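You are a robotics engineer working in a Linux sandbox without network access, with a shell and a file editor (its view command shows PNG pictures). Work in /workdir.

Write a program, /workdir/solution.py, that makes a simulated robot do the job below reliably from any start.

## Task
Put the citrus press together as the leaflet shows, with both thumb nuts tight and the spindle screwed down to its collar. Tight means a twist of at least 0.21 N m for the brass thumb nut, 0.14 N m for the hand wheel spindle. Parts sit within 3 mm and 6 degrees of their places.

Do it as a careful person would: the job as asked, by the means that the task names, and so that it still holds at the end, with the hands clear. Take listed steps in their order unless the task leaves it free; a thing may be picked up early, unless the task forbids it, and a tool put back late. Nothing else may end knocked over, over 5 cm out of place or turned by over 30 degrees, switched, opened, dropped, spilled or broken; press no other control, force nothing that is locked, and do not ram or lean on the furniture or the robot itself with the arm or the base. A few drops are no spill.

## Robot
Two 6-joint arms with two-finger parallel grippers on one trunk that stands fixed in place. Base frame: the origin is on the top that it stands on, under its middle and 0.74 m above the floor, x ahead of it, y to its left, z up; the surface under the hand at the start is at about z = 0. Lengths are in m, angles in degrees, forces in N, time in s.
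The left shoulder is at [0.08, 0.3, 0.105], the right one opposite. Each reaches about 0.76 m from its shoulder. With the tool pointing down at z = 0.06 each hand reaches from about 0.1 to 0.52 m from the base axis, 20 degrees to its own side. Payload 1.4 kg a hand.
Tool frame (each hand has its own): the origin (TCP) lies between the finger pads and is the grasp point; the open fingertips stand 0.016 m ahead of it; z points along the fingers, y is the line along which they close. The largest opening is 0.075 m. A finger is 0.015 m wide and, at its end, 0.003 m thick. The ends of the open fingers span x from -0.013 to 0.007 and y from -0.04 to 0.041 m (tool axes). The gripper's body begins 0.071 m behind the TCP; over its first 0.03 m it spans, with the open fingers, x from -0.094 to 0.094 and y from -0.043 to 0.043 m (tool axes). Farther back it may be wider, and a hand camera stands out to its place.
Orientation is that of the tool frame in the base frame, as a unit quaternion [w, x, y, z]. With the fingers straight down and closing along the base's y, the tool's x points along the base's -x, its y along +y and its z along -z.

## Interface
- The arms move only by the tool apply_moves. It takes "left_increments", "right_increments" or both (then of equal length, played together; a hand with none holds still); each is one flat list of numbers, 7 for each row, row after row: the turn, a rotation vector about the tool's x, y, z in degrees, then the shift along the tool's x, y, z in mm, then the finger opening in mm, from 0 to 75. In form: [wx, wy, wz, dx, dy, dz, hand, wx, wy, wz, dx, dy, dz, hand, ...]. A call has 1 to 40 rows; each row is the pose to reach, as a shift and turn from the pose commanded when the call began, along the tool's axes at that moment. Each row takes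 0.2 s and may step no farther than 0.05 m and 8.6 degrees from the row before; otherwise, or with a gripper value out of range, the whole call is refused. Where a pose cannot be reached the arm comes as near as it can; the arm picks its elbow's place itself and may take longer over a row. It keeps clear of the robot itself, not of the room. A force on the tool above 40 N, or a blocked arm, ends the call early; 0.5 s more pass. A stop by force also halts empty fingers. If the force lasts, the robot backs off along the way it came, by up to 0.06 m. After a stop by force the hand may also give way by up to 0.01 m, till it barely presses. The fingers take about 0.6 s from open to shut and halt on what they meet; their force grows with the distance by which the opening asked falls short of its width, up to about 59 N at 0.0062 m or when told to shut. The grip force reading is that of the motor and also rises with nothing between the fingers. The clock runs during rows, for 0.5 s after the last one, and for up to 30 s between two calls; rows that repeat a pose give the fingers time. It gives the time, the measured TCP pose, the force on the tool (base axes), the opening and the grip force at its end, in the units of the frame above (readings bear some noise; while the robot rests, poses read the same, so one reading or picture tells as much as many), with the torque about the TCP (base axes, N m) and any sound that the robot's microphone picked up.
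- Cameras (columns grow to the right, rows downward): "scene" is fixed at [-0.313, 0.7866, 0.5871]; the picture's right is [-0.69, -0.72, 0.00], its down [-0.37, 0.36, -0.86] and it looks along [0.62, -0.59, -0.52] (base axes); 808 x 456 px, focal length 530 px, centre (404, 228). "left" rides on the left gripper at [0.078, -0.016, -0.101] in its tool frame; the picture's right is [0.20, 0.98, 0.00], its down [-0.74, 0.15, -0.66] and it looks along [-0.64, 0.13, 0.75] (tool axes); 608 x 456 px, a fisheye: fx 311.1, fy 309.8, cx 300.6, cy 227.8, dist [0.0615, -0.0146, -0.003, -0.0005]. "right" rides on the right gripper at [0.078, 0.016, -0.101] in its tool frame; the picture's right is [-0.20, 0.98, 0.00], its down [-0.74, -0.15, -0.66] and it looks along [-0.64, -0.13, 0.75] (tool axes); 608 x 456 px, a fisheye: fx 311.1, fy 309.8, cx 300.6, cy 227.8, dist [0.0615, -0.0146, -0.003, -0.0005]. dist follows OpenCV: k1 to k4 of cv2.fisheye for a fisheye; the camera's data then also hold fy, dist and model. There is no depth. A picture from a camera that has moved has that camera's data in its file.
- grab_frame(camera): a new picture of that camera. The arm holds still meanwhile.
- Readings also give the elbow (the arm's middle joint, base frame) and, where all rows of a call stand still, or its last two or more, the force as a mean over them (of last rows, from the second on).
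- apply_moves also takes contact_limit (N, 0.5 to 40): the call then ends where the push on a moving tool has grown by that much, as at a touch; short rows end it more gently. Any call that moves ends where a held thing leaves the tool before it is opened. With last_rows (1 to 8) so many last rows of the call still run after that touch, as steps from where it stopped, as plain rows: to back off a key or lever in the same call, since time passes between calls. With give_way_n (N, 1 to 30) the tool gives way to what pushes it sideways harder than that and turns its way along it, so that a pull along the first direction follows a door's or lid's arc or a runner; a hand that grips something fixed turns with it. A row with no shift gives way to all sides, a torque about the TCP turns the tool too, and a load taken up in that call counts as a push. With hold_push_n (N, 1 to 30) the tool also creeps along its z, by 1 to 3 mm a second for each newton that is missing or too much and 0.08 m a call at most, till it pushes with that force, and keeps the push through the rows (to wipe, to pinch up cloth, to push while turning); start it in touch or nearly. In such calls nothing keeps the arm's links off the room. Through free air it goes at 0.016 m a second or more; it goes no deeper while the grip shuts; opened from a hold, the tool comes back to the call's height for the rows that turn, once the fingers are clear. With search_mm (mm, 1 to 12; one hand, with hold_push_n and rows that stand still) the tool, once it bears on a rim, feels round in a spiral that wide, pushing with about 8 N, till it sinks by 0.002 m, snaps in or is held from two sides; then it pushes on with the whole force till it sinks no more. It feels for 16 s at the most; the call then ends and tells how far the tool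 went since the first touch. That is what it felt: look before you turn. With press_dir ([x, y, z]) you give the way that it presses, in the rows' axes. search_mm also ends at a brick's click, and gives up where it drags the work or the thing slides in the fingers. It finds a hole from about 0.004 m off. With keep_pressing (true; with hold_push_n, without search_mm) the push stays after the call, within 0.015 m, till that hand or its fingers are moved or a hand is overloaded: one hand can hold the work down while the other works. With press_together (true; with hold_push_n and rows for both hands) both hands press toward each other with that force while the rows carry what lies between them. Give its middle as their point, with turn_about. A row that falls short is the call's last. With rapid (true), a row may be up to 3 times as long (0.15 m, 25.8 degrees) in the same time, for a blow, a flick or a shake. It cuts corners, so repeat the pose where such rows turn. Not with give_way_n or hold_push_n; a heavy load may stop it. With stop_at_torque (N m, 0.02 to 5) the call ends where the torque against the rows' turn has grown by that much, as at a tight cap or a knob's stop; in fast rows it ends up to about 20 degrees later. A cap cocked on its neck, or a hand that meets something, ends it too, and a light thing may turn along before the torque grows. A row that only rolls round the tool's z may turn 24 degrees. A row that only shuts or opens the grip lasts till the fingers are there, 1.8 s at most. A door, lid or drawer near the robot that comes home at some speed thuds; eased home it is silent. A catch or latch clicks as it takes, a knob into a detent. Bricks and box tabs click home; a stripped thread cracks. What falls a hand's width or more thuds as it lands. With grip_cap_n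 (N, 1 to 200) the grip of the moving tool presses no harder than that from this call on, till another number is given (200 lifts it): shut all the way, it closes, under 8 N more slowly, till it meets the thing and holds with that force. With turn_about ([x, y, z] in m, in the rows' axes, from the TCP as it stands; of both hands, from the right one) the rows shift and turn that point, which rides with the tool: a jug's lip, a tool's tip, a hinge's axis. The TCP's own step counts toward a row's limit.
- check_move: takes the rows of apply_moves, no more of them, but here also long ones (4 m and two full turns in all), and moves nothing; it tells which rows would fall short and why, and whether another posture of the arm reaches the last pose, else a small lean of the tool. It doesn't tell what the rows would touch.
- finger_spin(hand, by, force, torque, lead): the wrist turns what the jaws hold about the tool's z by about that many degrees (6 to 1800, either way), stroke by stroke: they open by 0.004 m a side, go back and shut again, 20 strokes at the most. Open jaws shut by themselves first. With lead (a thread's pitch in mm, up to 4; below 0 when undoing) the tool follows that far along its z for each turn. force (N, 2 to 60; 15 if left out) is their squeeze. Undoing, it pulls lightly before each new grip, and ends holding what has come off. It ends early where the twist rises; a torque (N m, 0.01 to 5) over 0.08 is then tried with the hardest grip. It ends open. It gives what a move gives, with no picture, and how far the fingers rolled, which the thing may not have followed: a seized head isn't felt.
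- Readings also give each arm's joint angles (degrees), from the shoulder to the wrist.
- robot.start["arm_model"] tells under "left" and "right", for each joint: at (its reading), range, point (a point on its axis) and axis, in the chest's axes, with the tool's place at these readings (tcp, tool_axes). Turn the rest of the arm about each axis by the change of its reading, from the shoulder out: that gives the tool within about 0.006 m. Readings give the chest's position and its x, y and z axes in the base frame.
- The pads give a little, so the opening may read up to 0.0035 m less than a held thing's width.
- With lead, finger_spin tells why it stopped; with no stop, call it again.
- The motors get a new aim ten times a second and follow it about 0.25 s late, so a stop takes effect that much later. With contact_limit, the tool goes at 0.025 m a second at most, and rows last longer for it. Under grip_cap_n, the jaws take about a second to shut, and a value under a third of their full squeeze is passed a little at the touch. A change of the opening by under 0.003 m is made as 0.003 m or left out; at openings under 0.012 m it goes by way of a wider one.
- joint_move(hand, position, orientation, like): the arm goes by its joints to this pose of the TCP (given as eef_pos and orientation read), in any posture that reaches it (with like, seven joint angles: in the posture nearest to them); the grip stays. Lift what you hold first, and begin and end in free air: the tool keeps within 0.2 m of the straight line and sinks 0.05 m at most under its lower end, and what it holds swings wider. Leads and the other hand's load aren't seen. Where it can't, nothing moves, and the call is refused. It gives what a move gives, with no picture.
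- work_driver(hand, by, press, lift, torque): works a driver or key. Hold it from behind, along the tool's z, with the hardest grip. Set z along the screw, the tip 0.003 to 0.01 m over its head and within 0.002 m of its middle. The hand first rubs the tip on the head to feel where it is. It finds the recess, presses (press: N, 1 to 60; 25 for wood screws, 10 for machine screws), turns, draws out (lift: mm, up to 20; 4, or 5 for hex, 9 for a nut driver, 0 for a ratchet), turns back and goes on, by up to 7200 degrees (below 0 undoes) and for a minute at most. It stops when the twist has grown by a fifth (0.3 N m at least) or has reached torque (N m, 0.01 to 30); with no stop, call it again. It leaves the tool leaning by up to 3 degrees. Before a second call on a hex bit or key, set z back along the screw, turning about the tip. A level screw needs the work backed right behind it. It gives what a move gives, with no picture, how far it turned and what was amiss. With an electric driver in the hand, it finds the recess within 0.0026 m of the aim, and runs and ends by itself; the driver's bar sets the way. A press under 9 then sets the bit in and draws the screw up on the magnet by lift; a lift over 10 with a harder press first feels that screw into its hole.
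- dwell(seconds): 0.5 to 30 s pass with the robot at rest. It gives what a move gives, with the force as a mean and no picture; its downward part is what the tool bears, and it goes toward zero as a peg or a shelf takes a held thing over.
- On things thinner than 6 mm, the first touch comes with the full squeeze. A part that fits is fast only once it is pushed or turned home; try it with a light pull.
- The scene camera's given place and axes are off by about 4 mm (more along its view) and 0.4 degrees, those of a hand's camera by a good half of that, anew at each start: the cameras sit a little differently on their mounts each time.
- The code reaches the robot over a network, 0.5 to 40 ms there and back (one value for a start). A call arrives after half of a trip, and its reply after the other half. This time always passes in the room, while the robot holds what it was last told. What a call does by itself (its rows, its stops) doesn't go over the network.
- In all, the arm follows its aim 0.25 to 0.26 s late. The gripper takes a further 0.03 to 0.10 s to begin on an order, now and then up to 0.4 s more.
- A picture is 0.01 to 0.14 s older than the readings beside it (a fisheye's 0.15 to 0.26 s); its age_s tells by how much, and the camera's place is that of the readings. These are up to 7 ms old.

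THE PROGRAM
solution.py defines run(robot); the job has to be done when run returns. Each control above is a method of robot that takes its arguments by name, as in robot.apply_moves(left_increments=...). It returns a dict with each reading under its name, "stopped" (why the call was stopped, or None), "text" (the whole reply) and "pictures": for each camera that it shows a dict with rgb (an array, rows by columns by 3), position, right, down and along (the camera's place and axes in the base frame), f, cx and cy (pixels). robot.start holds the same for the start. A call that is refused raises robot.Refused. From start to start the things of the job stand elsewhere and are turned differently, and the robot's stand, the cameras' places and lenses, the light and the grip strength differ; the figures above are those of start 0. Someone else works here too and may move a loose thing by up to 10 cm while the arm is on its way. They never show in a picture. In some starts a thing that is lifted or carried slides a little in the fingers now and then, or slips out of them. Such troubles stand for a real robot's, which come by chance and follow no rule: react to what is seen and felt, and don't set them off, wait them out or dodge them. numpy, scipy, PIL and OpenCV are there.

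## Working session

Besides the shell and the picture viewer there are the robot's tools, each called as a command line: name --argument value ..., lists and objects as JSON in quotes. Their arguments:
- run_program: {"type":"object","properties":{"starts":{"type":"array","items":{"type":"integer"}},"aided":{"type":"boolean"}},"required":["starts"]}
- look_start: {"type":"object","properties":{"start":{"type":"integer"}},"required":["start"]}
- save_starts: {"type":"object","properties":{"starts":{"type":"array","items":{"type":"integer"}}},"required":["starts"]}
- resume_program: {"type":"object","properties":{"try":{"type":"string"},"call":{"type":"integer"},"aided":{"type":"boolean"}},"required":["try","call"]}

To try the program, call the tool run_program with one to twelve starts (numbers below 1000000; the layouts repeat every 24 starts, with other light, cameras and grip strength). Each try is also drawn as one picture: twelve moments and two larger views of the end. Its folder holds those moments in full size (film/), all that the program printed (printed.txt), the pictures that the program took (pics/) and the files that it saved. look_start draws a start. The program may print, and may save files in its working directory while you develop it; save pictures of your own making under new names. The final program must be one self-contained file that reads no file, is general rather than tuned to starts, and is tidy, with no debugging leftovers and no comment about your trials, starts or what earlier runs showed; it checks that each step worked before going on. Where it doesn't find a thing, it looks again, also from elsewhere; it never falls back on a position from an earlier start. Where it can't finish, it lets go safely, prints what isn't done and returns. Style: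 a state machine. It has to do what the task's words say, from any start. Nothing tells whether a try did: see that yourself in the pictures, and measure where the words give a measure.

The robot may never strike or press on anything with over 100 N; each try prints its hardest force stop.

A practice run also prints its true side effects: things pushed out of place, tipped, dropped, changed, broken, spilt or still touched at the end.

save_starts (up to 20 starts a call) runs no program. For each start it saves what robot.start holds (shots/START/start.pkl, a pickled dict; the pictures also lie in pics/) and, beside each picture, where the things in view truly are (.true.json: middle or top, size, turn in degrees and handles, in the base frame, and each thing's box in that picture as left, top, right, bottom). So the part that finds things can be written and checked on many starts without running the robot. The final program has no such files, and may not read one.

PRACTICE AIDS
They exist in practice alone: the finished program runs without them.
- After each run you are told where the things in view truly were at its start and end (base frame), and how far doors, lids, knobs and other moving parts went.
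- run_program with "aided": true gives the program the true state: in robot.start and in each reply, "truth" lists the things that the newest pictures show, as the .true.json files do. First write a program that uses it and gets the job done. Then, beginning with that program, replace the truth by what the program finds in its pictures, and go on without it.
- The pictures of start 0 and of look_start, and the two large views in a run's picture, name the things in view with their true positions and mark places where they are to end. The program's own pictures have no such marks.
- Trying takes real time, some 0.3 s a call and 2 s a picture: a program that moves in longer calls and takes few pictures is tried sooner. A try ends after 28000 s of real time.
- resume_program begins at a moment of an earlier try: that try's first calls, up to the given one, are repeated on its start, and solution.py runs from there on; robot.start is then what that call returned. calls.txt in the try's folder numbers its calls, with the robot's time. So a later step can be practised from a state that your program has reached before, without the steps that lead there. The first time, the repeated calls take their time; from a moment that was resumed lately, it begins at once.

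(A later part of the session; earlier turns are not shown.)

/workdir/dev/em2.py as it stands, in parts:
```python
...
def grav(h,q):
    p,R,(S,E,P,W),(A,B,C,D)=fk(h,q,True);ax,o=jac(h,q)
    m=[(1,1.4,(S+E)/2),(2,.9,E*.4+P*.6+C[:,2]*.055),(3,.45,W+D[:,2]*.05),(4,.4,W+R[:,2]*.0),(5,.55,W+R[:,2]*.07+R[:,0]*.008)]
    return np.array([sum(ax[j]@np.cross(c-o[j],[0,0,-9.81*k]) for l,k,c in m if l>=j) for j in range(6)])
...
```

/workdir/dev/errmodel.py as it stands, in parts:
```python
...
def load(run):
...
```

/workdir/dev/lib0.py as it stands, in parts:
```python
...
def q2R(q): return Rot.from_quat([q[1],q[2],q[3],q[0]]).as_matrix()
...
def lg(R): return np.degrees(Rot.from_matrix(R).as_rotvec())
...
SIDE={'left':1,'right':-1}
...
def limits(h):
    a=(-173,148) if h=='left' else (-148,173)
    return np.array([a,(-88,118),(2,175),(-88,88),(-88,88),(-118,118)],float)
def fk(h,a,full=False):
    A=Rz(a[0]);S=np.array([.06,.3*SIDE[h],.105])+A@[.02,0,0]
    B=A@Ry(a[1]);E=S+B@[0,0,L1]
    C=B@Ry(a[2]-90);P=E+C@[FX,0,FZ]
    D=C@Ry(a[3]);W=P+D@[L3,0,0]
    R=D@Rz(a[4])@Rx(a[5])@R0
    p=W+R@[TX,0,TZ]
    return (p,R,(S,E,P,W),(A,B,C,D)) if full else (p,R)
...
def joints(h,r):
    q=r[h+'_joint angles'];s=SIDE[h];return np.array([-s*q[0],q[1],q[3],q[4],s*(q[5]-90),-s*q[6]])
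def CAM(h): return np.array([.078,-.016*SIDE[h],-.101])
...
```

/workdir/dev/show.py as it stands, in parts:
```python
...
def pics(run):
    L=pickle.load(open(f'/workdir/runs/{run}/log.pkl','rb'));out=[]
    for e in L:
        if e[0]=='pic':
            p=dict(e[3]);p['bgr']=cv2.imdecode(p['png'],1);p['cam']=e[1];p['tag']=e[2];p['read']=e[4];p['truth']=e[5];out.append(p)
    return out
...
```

```bash
cd /workdir/dev && cat > /tmp/k.py <<'E'
import sys;sys.path.insert(0,'/workdir/dev')
from vis0 import *;from show import *
np.set_printoptions(precision=2,linewidth=250,formatter={'float':lambda x:'%5.2f'%x})
for s in(0,2,26,7,13,22):
  P=pics('007_start%d'%s)
  for h in SIDE:
    o=[]
    for p in P:
        if p['cam']!=h: continue
        d=p['read'];pf,Rf=fk(h,joints(h,d));Rt=q2R(d[h+'_orientation'])
        o.append(np.r_[(d[h+'_eef_pos']-pf)*1000,(p['position']-pf-Rf@CAM(h))*1000,lg(Rt@Rf.T),Rf.T@(p['position']-pf)*1000])
    print(s,h[0],np.mean(o,0),'|',np.std(o,0))
E
python3 /tmp/k.py
```

```text
0 l [ 0.05 -0.04  0.04  0.77 -2.05 -0.32  0.01 -0.01 -0.01 77.37 -16.90 -99.83] | [ 0.19  0.18  0.24  0.25  0.20  0.21  0.07  0.06  0.06  1.03  1.05  0.56]
0 r [ 0.07  0.04  0.10 -0.49 -0.07  0.26 -0.01  0.00 -0.00 77.92 16.46 -101.27] | [ 0.19  0.17  0.21  0.22  0.28  0.19  0.05  0.06  0.06  0.27  0.27  0.20]
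2 l [-0.04 -0.00  0.05  0.90 -0.99 -0.31 -0.02 -0.00  0.00 77.35 -15.99 -100.04] | [ 0.18  0.21  0.19  0.21  0.21  0.17  0.05  0.07  0.07  0.32  0.65  0.35]
2 r [-0.05  0.00  0.01 -0.33 -0.14  0.01 -0.02  0.00 -0.01 78.13 16.26 -101.08] | [ 0.19  0.14  0.23  0.17  0.21  0.22  0.06  0.06  0.06  0.23  0.26  0.20]
26 l [-0.08 -0.01  0.11 -1.09  0.74 -0.33 -0.02 -0.00  0.01 78.68 -16.64 -101.21] | [ 0.13  0.17  0.17  0.21  0.27  0.17  0.05  0.06  0.07  0.54  0.75  0.48]
26 r [-0.02  0.01  0.02  0.13  0.46 -0.00  0.00  0.00  0.00 77.79 16.19 -100.77] | [ 0.16  0.14  0.25  0.19  0.17  0.18  0.06  0.06  0.07  0.21  0.31  0.23]
7 l [ 0.04 -0.02  0.08 -1.19 -0.51 -0.36  0.00 -0.02  0.00 78.79 -16.81 -101.19] | [ 0.15  0.15  0.21  0.26  0.18  0.13  0.05  0.05  0.06  0.44  0.54  0.32]
7 r [ 0.08  0.01  0.10 -0.06  0.57  0.04 -0.01 -0.01 -0.00 77.77 16.44 -100.75] | [ 0.20  0.17  0.25  0.30  0.20  0.21  0.05  0.06  0.06  0.29  0.18  0.28]
13 l [ 0.04  0.05  0.00 -0.69 -1.92 -0.31 -0.00  0.01 -0.00 78.18 -17.57 -100.55] | [ 0.15  0.16  0.24  0.19  0.17  0.19  0.06  0.05  0.05  0.81  0.85  0.52]
13 r [ 0.01 -0.03  0.00 -0.58  0.37  0.13 -0.02 -0.00 -0.02 77.87 16.58 -100.95] | [ 0.18  0.18  0.24  0.17  0.23  0.19  0.05  0.05  0.06  0.35  0.21  0.27]
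22 l [-0.02 -0.01 -0.01 -1.54 -1.39 -0.33 -0.02  0.01 -0.01 78.66 -17.42 -100.69] | [ 0.22  0.18  0.21  0.21  0.18  0.21  0.06  0.07  0.06  0.93  0.81  0.66]
22 r [-0.00  0.05  0.07 -0.47  0.53  0.20  0.00  0.00  0.00 77.52 16.41 -100.79] | [ 0.24  0.20  0.29  0.23  0.23  0.22  0.06  0.05  0.05  0.26  0.33  0.29]
```

```bash
mkdir -p /workdir/src && cd /workdir
cat > src/00_head.py <<'E'
"""Put the citrus press together with two arms.

The program is a state machine (class Job, at the end). It rests on three layers:

* Scene: a Kalman filter over the arms' calibration and the pose of every part. It is fed by
  fitting the parts' outlines to the edges in the hand cameras' pictures.
* Planner: grasps, viewpoints and routes that keep clear of everything in the scene.
* Rig: motion with allowance for the joints' friction, and pictures.

Lengths are in mm and angles in degrees. Poses are 4 x 4 matrices. A twist is a rotation vector
followed by a shift.
"""
from dataclasses import dataclass, field

import cv2
import numpy as np
from scipy.ndimage import distance_transform_edt
from scipy.spatial import ConvexHull
from scipy.spatial.transform import Rotation

cv2.setNumThreads(1)
RANDOM = np.random.default_rng(0)


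class Setback(Exception):
    """A step did not work; the state machine decides how to go on."""


E
cat > src/10_geometry.py <<'E'
# ---------------------------------------------------------------------------------------------
# Poses and solids
# ---------------------------------------------------------------------------------------------
X, Y, Z = 0, 1, 2


def turn(axis, degrees):
    """Rotation about a coordinate axis; an array of angles gives an array of poses."""
    angle = np.radians(degrees)
    i, j = (axis + 1) % 3, (axis + 2) % 3
    pose = np.zeros(np.shape(angle) + (4, 4))
    pose[..., axis, axis] = pose[..., 3, 3] = 1
    pose[..., i, i] = pose[..., j, j] = np.cos(angle)
    pose[..., j, i] = np.sin(angle)
    pose[..., i, j] = -pose[..., j, i]
    return pose


def shift(x=0.0, y=0.0, z=0.0):
    """Translation; arrays of coordinates give an array of poses."""
    offset = np.stack(np.broadcast_arrays(x, y, z), -1)
    pose = turn(Z, np.zeros(offset.shape[:-1]))
    pose[..., :3, 3] = offset
    return pose


def pose_of(rotation, position):
    pose = shift(*np.moveaxis(np.asarray(position, float), -1, 0))
    pose[..., :3, :3] = rotation
    return pose


def inverse(pose):
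    back = np.swapaxes(pose[..., :3, :3], -1, -2)
    return pose_of(back, -(back @ pose[..., :3, 3:])[..., 0])


def carry(pose, points):
    """The points (n x 3), moved by a pose or by each of an array of poses."""
    return np.asarray(points, float) @ np.swapaxes(pose[..., :3, :3], -1, -2) + pose[..., None, :3, 3]


def twisted(twist):
    twist = np.asarray(twist, float)
    return pose_of(Rotation.from_rotvec(twist[..., :3], degrees=True).as_matrix(), twist[..., 3:])


def twist_of(pose):
    spin = Rotation.from_matrix(pose[..., :3, :3]).as_rotvec(degrees=True)
    return np.concatenate([spin, pose[..., :3, 3]], -1)


def adjoint(pose):
    """The matrix that takes a twist in the pose's own axes to the outer frame."""
    rotation = pose[:3, :3]
    lever = np.radians(np.cross(pose[:3, 3], rotation.T).T)
    return np.block([[rotation, np.zeros((3, 3))], [lever, rotation]])


def length(vectors):
    return np.sqrt(np.einsum('...i,...i', vectors, vectors))


def unit(vectors):
    return vectors / np.maximum(length(vectors), 1e-9)[..., None]


def heading(vector):
    return np.degrees(np.arctan2(vector[..., 1], vector[..., 0]))


def angle_between(a, b):
    return np.degrees(np.arccos(np.clip((unit(a) * unit(b)).sum(-1), -1, 1)))


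def along(start, end, spacing):
    """Points spread over a straight edge, with its direction at each."""
    count = max(1, int(round(length(end - start) / spacing)))
    points = start + ((np.arange(count) + 0.5) / count)[:, None] * (end - start)
    return points, np.tile(unit(end - start), (count, 1))


SKIN = 0.8  # a surface this near before a point does not hide it


class Lathe:
    """A solid of revolution, from its closed (radius, height) profile, running anticlockwise.

    The corners listed in `smooth` are rounded and show no edge.
    """

    def __init__(self, profile, x=0.0, smooth=()):
        self.profile = np.array(profile, float)
        self.at = np.array([x, 0.0, 0.0])
        self.smooth = smooth
        self.low = self.profile[:, 1].min()
        self.radius, self.high = self.profile.max(0)
        inside = np.zeros((int(2 * (self.high - self.low)) + 201, int(2 * self.radius) + 101), np.uint8)
        cv2.fillPoly(inside, [np.round(2 * (self.profile + [0, 50 - self.low])).astype(np.int32)], 1)
        self.gaps = (distance_transform_edt(1 - inside) - distance_transform_edt(inside)) / 2

    def corners(self):
        return self.at + [(x, y, z) for x in (-self.radius, self.radius)
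                          for y in (-self.radius, self.radius) for z in (self.low, self.high)]

    def gap(self, points):
        """Distance of the points from the solid (true up to 50 mm, below zero inside)."""
        row = np.clip(2 * (points[:, 2] - self.low) + 100.5, 0, self.gaps.shape[0] - 1)
        column = np.minimum(2 * np.hypot(points[:, 0] - self.at[0], points[:, 1]) + 0.5, self.gaps.shape[1] - 1)
        return self.gaps[row.astype(int), column.astype(int)]

    def outline(self, eye, spacing):
        """Points and directions along the rims, and along the flanks as seen from the eye."""
        pieces, eye = [], eye - self.at
        for index, (radius, height) in enumerate(self.profile):
            if radius > 0 and index not in self.smooth:
                count = 4 * max(2, int(round(np.pi * radius / spacing / 2)))
                angle = (np.arange(count) + 0.5) * 2 * np.pi / count
                cos, sin = np.cos(angle), np.sin(angle)
                pieces.append((np.c_[radius * cos, radius * sin, np.full(count, height)], np.c_[-sin, cos, 0 * sin]))
        for (r0, z0), (r1, z1) in zip(self.profile, self.profile[1:]):
            if z1 - z0 < 1.5 or r0 + r1 == 0:
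                continue
            grazing = (r0 + (r1 - r0) * (eye[2] - z0) / (z1 - z0)) / max(np.hypot(eye[0], eye[1]), 1e-6)
            if abs(grazing) < 1:
                for angle in np.arctan2(eye[1], eye[0]) + np.arccos(grazing) * np.array([1, -1]):
                    cos, sin = np.cos(angle), np.sin(angle)
                    pieces.append(along(np.array([r0 * cos, r0 * sin, z0]), np.array([r1 * cos, r1 * sin, z1]), spacing))
        points, directions = map(np.vstack, zip(*pieces))
        return points + self.at, directions

    def hides(self, eye, points):
        """Whether the solid lies between the eye and each point."""
        ray, eye = points - eye, eye - self.at
        reach = length(ray)[:, None]
        dx, dy, dz = (ray / reach).T[:, :, None]
        (r0, z0), (r1, z1) = self.profile.T, np.roll(self.profile, -1, 0).T
        flat = z0 == z1
        slope = (r1 - r0) / np.where(flat, 1, z1 - z0)
        radius = r0 + slope * (eye[2] - z0)
        a = dx * dx + dy * dy - (slope * dz) ** 2
        b = eye[0] * dx + eye[1] * dy - radius * slope * dz
        root = b * b - a * (eye[0] ** 2 + eye[1] ** 2 - radius ** 2)
        with np.errstate(divide='ignore', invalid='ignore'):
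            run = (z0 - eye[2]) / dz
            hit = flat & (run > 0) & (run < reach - SKIN)
            across = np.hypot(eye[0] + run * dx, eye[1] + run * dy)
            hit &= (across - r0) * (across - r1) < 0
            for sign in (1, -1):
                run = (sign * np.sqrt(root) - b) / a
                height = eye[2] + run * dz
                hit |= ~flat & (run > 0) & (run < reach - SKIN) & ((height - z0) * (height - z1) < 0)
        return hit.any(1)


class Block:
    """A convex solid with flat faces, from its corners."""

    def __init__(self, corners):
        self.points = np.array(corners, float)
        self.faces = np.unique(ConvexHull(self.points).equations.round(6), axis=0)
        touching = np.abs(self.points @ self.faces[:, :3].T + self.faces[:, 3]) < 1e-2
        self.edges = np.argwhere(np.triu(touching.astype(int) @ touching.T >= 2, 1))

    def corners(self):
        return self.points

    def gap(self, points):
        return (points @ self.faces[:, :3].T + self.faces[:, 3]).max(1)

    def outline(self, eye, spacing):
        return tuple(map(np.vstack, zip(*[along(*self.points[edge], spacing) for edge in self.edges])))

    def hides(self, eye, points):
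        ray = points - eye
        reach = length(ray)
        closing = (ray / reach[:, None]) @ self.faces[:, :3].T
        run = -(self.faces[:, :3] @ eye + self.faces[:, 3]) / np.where(closing == 0, 1e-12, closing)
        enter = np.where(closing < 0, run, 0).max(1)
        return enter < np.minimum(np.where(closing < 0, np.inf, run).min(1), reach) - SKIN


def box(x, y, z):
    return Block([(i, j, k) for i in x for j in y for k in z])


def tube(outer, inner, low, high, x=0.0):
    return Lathe([(inner, low), (outer, low), (outer, high), (inner, high)], x)


class Shape:
    """A rigid thing made of solids."""

    def __init__(self, *solids):
        self.solids = solids
        corners = np.vstack([solid.corners() for solid in solids])
        self.low, self.high = corners.min(0), corners.max(0)
        self.middle = (self.low + self.high) / 2
        self.size = length(self.high - self.low) / 2

    def gap(self, points):
        return np.min([solid.gap(points) for solid in self.solids], 0)

    def hides(self, eye, points):
        ray = unit(points - eye)
        passing = np.flatnonzero(length(np.cross(ray, self.middle - eye)) < self.size)
        hidden = np.zeros(len(points), bool)
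        if len(passing):
            hidden[passing] = np.any([solid.hides(eye, points[passing]) for solid in self.solids], 0)
        return hidden

    def edges(self, eye, spacing):
        return tuple(map(np.vstack, zip(*[solid.outline(eye, spacing) for solid in self.solids])))

    def outline(self, eye, spacing):
        """The edge points that the thing itself does not hide, with their directions."""
        points, directions = self.edges(eye, spacing)
        shown = ~self.hides(eye, points)
        return points[shown], directions[shown]


E
cat > src/30_arm.py <<'E'
# ---------------------------------------------------------------------------------------------
# The arms: kinematics, calibration and bulk
# ---------------------------------------------------------------------------------------------
UPPER_ARM, FOREARM, FOREARM_RISE, WRIST_LINK = 264.0, 245.0, 60.0, 74.0
WRIST_TO_TOOL = turn(Y, 90) @ shift(44, 0, 166.3)
JOINT_AXES = (Z, Y, Y, Y, Z, X)
STIFFNESS = np.radians([80, 80, 80, 10, 10, 10])  # N m per degree
FRICTION = np.array([0.3, 0.6, 0.45, 0.65, 0.45, 0.35])  # degrees by which a moving joint trails
LINK_MASSES = ((1, 1.4, (0, 0, 132)), (2, 0.9, (147, 0, 91)), (3, 0.45, (74, 0, 50)), (4, 0.4, (0, 0, 0)),
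               (5, 0.55, (70, 0, -8)))  # link, kg, centre

# What is calibrated for each arm, with its expected value and spread: each joint's zero, its sag
# per N m, its backlash, its passing error, and the twists of the arm's foot and of the camera.
ZERO, SAG, BACKLASH, PASSING, FOOT, MOUNT = (slice(i, i + 6) for i in range(0, 36, 6))
CALIBRATION, CALIBRATION_SPREAD = np.array([
    [(0, 0, 0, 0, 0, 0), (0.6, 0.7, 0.7, 2.8, 2.3, 2.8)],
    [(0.08, 0.05, 0.03, 0.24, 0.10, 0.03), (0.04, 0.02, 0.02, 0.08, 0.05, 0.03)],
    [(0.09, 0.06, 0, 0.05, 0.17, 0.07), (0.04, 0.04, 0.01, 0.08, 0.04, 0.04)],
    [(0, 0, 0, 0, 0, 0), (0.08, 0.06, 0.06, 0.12, 0.12, 0.12)],
    [(0, -1, 0, 0, 0, -1.5), (0.3, 0.45, 0.2, 10, 5, 2.5)],
    [(0, 0, 0, 0, 0, 0), (0.25, 0.25, 0.25, 2, 2, 2)]]).transpose(1, 0, 2).reshape(2, -1)

OPEN = 75.0
FINGER_ENDS = np.array([(7, 0, 16), (-8, 0, 16)], float)
FINGER_BALLS = np.array([(2, 2, 11, 5), (-4, 2, 11, 5), (1, 3, 1, 6), (-9, 3, 1, 6), (0, 5, -12, 7), (-12, 5, -12, 7),
                         (-23, 4, -12, 6), (-2, 9, -28, 10), (-20, 9, -28, 10), (-37, 8, -30, 9), (-5, 12, -48, 13),
                         (-28, 12, -48, 13), (-52, 12, -50, 13), (-76, 12, -58, 13), (-5, 12, -66, 13)], float)
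FINGER_SHAPE = Shape(
    Block([(x, y, 17) for x in (8.5, -9) for y in (-1, 4.5)] + [(x, y, -15) for x in (8.5, -40) for y in (-1, 8.5)]),
    Block([(x, y, -15) for x in (8.5, -40) for y in (-1, 8.5)]
          + [(x, y, z) for x in (8.5, -80) for y in (-1, 25.5) for z in (-55, -74)]))
PALM_SHAPE = Shape(box((-94, 9), (-48, 48), (-100, -63)))
LINK_BALLS = {3: [(74, 0, 65, 37), (39, 0, 45, 30), (0, 0, 0, 40)],
              2: [(x, 0, 60, 38) for x in (200, 160, 120, 80)] + [(30, 0, 40, 55), (0, 0, 0, 55)],
              1: [(0, 0, z, 42) for z in (200, 150, 100, 50)]}


def link_poses(root, q):
    """Poses of the six links and of the tool, for joint angles q (... x 6)."""
    offsets = (shift(), shift(20), shift(z=UPPER_ARM) @ turn(Y, -90), shift(FOREARM, 0, FOREARM_RISE),
               shift(WRIST_LINK), shift())
    poses = [root]
    for joint, (offset, axis) in enumerate(zip(offsets, JOINT_AXES)):
        poses.append(poses[-1] @ offset @ turn(axis, q[..., joint]))
    return poses[1:] + [poses[-1] @ WRIST_TO_TOOL]


def joint_angles(root, tool):
    """The joint angles that give a tool pose (or each of an array); NaN where out of reach."""
    wrist = inverse(root) @ tool @ inverse(WRIST_TO_TOOL)
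    swing = heading(wrist[..., :3, 3])
    wrist = turn(Z, -swing) @ wrist
    pitch = np.arctan2(-wrist[..., 2, 0], wrist[..., 0, 0])
    out = wrist[..., 0, 3] - 20 - WRIST_LINK * np.cos(pitch)
    up = wrist[..., 2, 3] + WRIST_LINK * np.sin(pitch)
    forearm = np.hypot(FOREARM, FOREARM_RISE)
    bend = (out ** 2 + up ** 2 - UPPER_ARM ** 2 - forearm ** 2) / (2 * UPPER_ARM * forearm)
    bend = np.arccos(np.where(np.abs(bend) <= 1, bend, np.nan))
    shoulder = np.arctan2(out, up) - np.arctan2(forearm * np.sin(bend), UPPER_ARM + forearm * np.cos(bend))
    elbow = bend + np.arctan2(FOREARM_RISE, FOREARM)
    return np.degrees(np.stack([np.radians(swing), shoulder, elbow, pitch - shoulder - elbow + np.pi / 2,
                                np.arcsin(np.clip(wrist[..., 1, 0], -1, 1)),
                                np.arctan2(-wrist[..., 1, 2], wrist[..., 1, 1])], -1))


def joint_twists(links):
    """The twist in the base frame (6 x 6) that one degree of each joint gives."""
    return np.array([adjoint(link)[:, axis] for link, axis in zip(links, JOINT_AXES)]).T


def weight_torques(links):
    """The torque (N m) with which the arm's own weight loads each joint."""
    torques = np.zeros(links[0].shape[:-2] + (6,))
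    for link, mass, centre in LINK_MASSES:
        centre = carry(links[link], [centre])[..., 0, :]
        for joint in range(1, link + 1):
            moment = np.cross(centre - links[joint][..., :3, 3], [0, 0, -0.00981 * mass])
            torques[..., joint] += (moment * links[joint][..., :3, JOINT_AXES[joint]]).sum(-1)
    return torques


def pointing(azimuth, tilt):
    """Tool orientation with the fingers tilted from straight down toward an azimuth."""
    return turn(Z, azimuth) @ turn(Y, 180 - np.asarray(tilt, float))


def camera_pose(picture):
    axes = np.array([picture['right'], picture['down'], picture['along']]).T
    return pose_of(Rotation.from_matrix(axes).as_matrix(), 1000 * np.asarray(picture['position']))


class Arm:
    """One arm: its readings, what it was told, and its true pose by the calibration so far.

    Joint angles named q are true ones; `read` and `aim` are as the robot reckons them.
    """

    def __init__(self, name, start, slot):
        self.name, self.side = name, 1 if name == 'left' else -1
        self.slot = slice(slot, slot + len(CALIBRATION))
        self.calibration = CALIBRATION.copy()
        chest = pose_of(np.array(start['chest axes']).T, 1000 * np.array(start['chest position']))
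        self.foot = chest @ shift(60, 300 * self.side, -105)
        self.drawn_root = self.foot @ shift(z=105)
        self.limits = np.array([(-135, 135), (-80, 110), (20, 172), (-88, 88), (-84, 84), (-118, 118)], float)
        self.take(start)
        self.aim, self.bias, self.grip, self.load = self.read.copy(), np.zeros(6), OPEN, None
        self.drawn_mount = inverse(self.drawn_tool(self.read)) @ camera_pose(start['pictures'][name])
        camera = self.drawn_mount[:3, 3]
        self.hand_balls = np.array([(x, y, -82, 23) for x in (-14, -44, -74) for y in (-24, 24)]
                                   + [(-44, 0, z, 33) for z in (-115, -145, -175)]
                                   + [(x, camera[1] * x / 78, -120 + x / 7, 13) for x in (0, 25, 50)]
                                   + [(*(camera + [6, 0, -7]), 21)])

    def take(self, reply):
        """Take over the readings; the joint angles are refined by the finer reading of the TCP."""
        angles = reply[self.name + '_joint angles']
        read = np.array([-self.side * angles[0], angles[1], angles[3], angles[4], self.side * (angles[5] - 90),
                         -self.side * angles[6]])
        links = link_poses(self.drawn_root, read)
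        slopes = (adjoint(shift(*-links[-1][:3, 3])) @ joint_twists(links))[3:]
        missing = 1000 * np.array(reply[self.name + '_eef_pos']) - links[-1][:3, 3]
        self.read = read + slopes.T @ np.linalg.solve(slopes @ slopes.T + np.eye(3), missing)
        self.opening = 1000 * reply[self.name + '_opening']
        self.squeeze = reply[self.name + '_gripper_force']

    def drawn_tool(self, read):
        return link_poses(self.drawn_root, read)[-1]

    def error_terms(self, read, lag):
        """What each joint's zero, sag, backlash and passing error add to its reading."""
        torque = weight_torques(link_poses(self.drawn_root, read)) - STIFFNESS * lag
        return np.stack([np.ones_like(torque), torque, np.tanh(torque / 0.1), np.ones_like(torque)], -2)

    def joint_error(self, read, lag=0.0):
        return (self.error_terms(read, lag) * self.calibration[:FOOT.start].reshape(4, 6)).sum(-2)

    def reading_for(self, q):
        return q - self.joint_error(q - self.calibration[ZERO])

    @property
    def q(self):
        return self.read + self.joint_error(self.read, self.aim - self.read)

    @property
    def root(self):
        return self.foot @ twisted(self.calibration[FOOT]) @ shift(z=105)

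    @property
    def mount(self):
        return self.drawn_mount @ twisted(self.calibration[MOUNT])

    def tool(self, q=None):
        return link_poses(self.root, self.q if q is None else q)[-1]

    def solve(self, tool):
        return joint_angles(self.root, tool)

    def leeway(self, q):
        """How many degrees the nearest joint is from its limit."""
        read = q - self.calibration[ZERO]
        room = np.minimum(np.minimum(read, q + 2) - self.limits[:, 0], self.limits[:, 1] - np.maximum(read, q - 2))
        out = 20 + UPPER_ARM * np.sin(np.radians(q[..., 1])) + FOREARM * np.sin(np.radians(q[..., 1] + q[..., 2]))
        out += WRIST_LINK * np.sin(np.radians(q[..., 1:4].sum(-1))) - FOREARM_RISE * np.cos(np.radians(q[..., 1] + q[..., 2]))
        return np.nan_to_num(np.minimum(room.min(-1), (out - 50) / 4), nan=-90)

    def balls(self, q, opening, load=()):
        """Centres (n x k x 3) and radii of balls that fill a load, the hand and the arm, in this order."""
        links = link_poses(self.root, np.atleast_2d(q))
        finger = FINGER_BALLS + [0, opening / 2, 0, 0]
        sets = [(links[-1], np.vstack([np.reshape(load, (-1, 4)), finger, finger * [1, -1, 1, 1], self.hand_balls]))]
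        sets += [(links[link], np.array(balls, float)) for link, balls in LINK_BALLS.items()]
        return (np.concatenate([carry(pose, balls[:, :3]) for pose, balls in sets], 1),
                np.concatenate([balls[:, 3] for _, balls in sets]))


def hand_shapes(tool, opening):
    """The palm and the fingers as (shape, pose) pairs."""
    return [(PALM_SHAPE, tool), (FINGER_SHAPE, tool @ shift(y=opening / 2)),
            (FINGER_SHAPE, tool @ shift(y=-opening / 2) @ np.diag([1.0, -1, 1, 1]))]


E
python3 - <<'E'
import pickle,numpy as np
src=''.join(open(f'/workdir/src/{f}.py').read() for f in('00_head','10_geometry','30_arm'));exec(src)
d=pickle.load(open('/workdir/shots/0/start.pkl','rb'))
for n in('left','right'):
    a=Arm(n,d,0);print(a.read,a.q,a.drawn_tool(a.read).round(2),a.drawn_mount.round(3),a.solve(a.tool())-a.q,a.leeway(a.q),weight_torques(link_poses(a.root,a.q)))
import sys;sys.path.insert(0,'/workdir/dev')
E
cd dev; python3 -c "
from em2 import grav;import numpy as np;print(grav('left',np.array([-.5,25.3,73.4,81.7,-.7,-.6])))"
```

```text
[-0.5341595  25.34402283 73.46456197 81.73071564 -0.7162206  -0.60423831] [-0.5341595  25.82137869 73.61520265 81.81658393 -0.7069116  -0.60384761] [[-1.0000e+00 -0.0000e+00 -1.0000e-02  3.9811e+02]
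 [-0.0000e+00  1.0000e+00 -1.0000e-02  2.9431e+02]
 [ 1.0000e-02 -1.0000e-02 -1.0000e+00  1.2551e+02]
 [ 0.0000e+00  0.0000e+00  0.0000e+00  1.0000e+00]] [[ 2.0500e-01 -7.3700e-01 -6.4400e-01  7.7497e+01]
 [ 9.7900e-01  1.5500e-01  1.3400e-01 -1.8064e+01]
 [ 1.0000e-03 -6.5800e-01  7.5300e-01 -1.0084e+02]
 [ 0.0000e+00  0.0000e+00  0.0000e+00  1.0000e+00]] [ 3.66373598e-15  1.06581410e-14 -1.42108547e-14  1.42108547e-14
  0.00000000e+00  3.77475828e-15] 6.183416066970153 [0.00000000e+00 8.28399233e+00 5.02241424e+00 1.71401288e-01
 5.05310751e-03 5.23473960e-04]
[ 0.53340956 25.88402889 72.20898916 83.32219686  0.51651347  0.60432488] [ 0.53340956 26.36304123 72.35864281 83.40112798  0.50957089  0.60404914] [[-1.0000e+00  0.0000e+00 -2.0000e-02  3.9640e+02]
 [ 0.0000e+00  1.0000e+00  1.0000e-02 -2.9491e+02]
 [ 2.0000e-02  1.0000e-02 -1.0000e+00  1.2830e+02]
 [ 0.0000e+00  0.0000e+00  0.0000e+00  1.0000e+00]] [[  -0.202   -0.739   -0.643   78.661]
 [   0.979   -0.153   -0.133   15.898]
 [  -0.      -0.657    0.754 -101.248]
 [   0.       0.       0.       1.   ]] [ 4.66293670e-15  2.13162821e-14 -2.84217094e-14  0.00000000e+00
  1.11022302e-16  4.66293670e-15] 4.5988720192475085 [ 0.00000000e+00  8.31739425e+00  4.98929686e+00  1.50212454e-01
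 -3.75191147e-03 -3.67857332e-04]
[0.     8.3434 5.023  0.1678 0.0051 0.0005]
```

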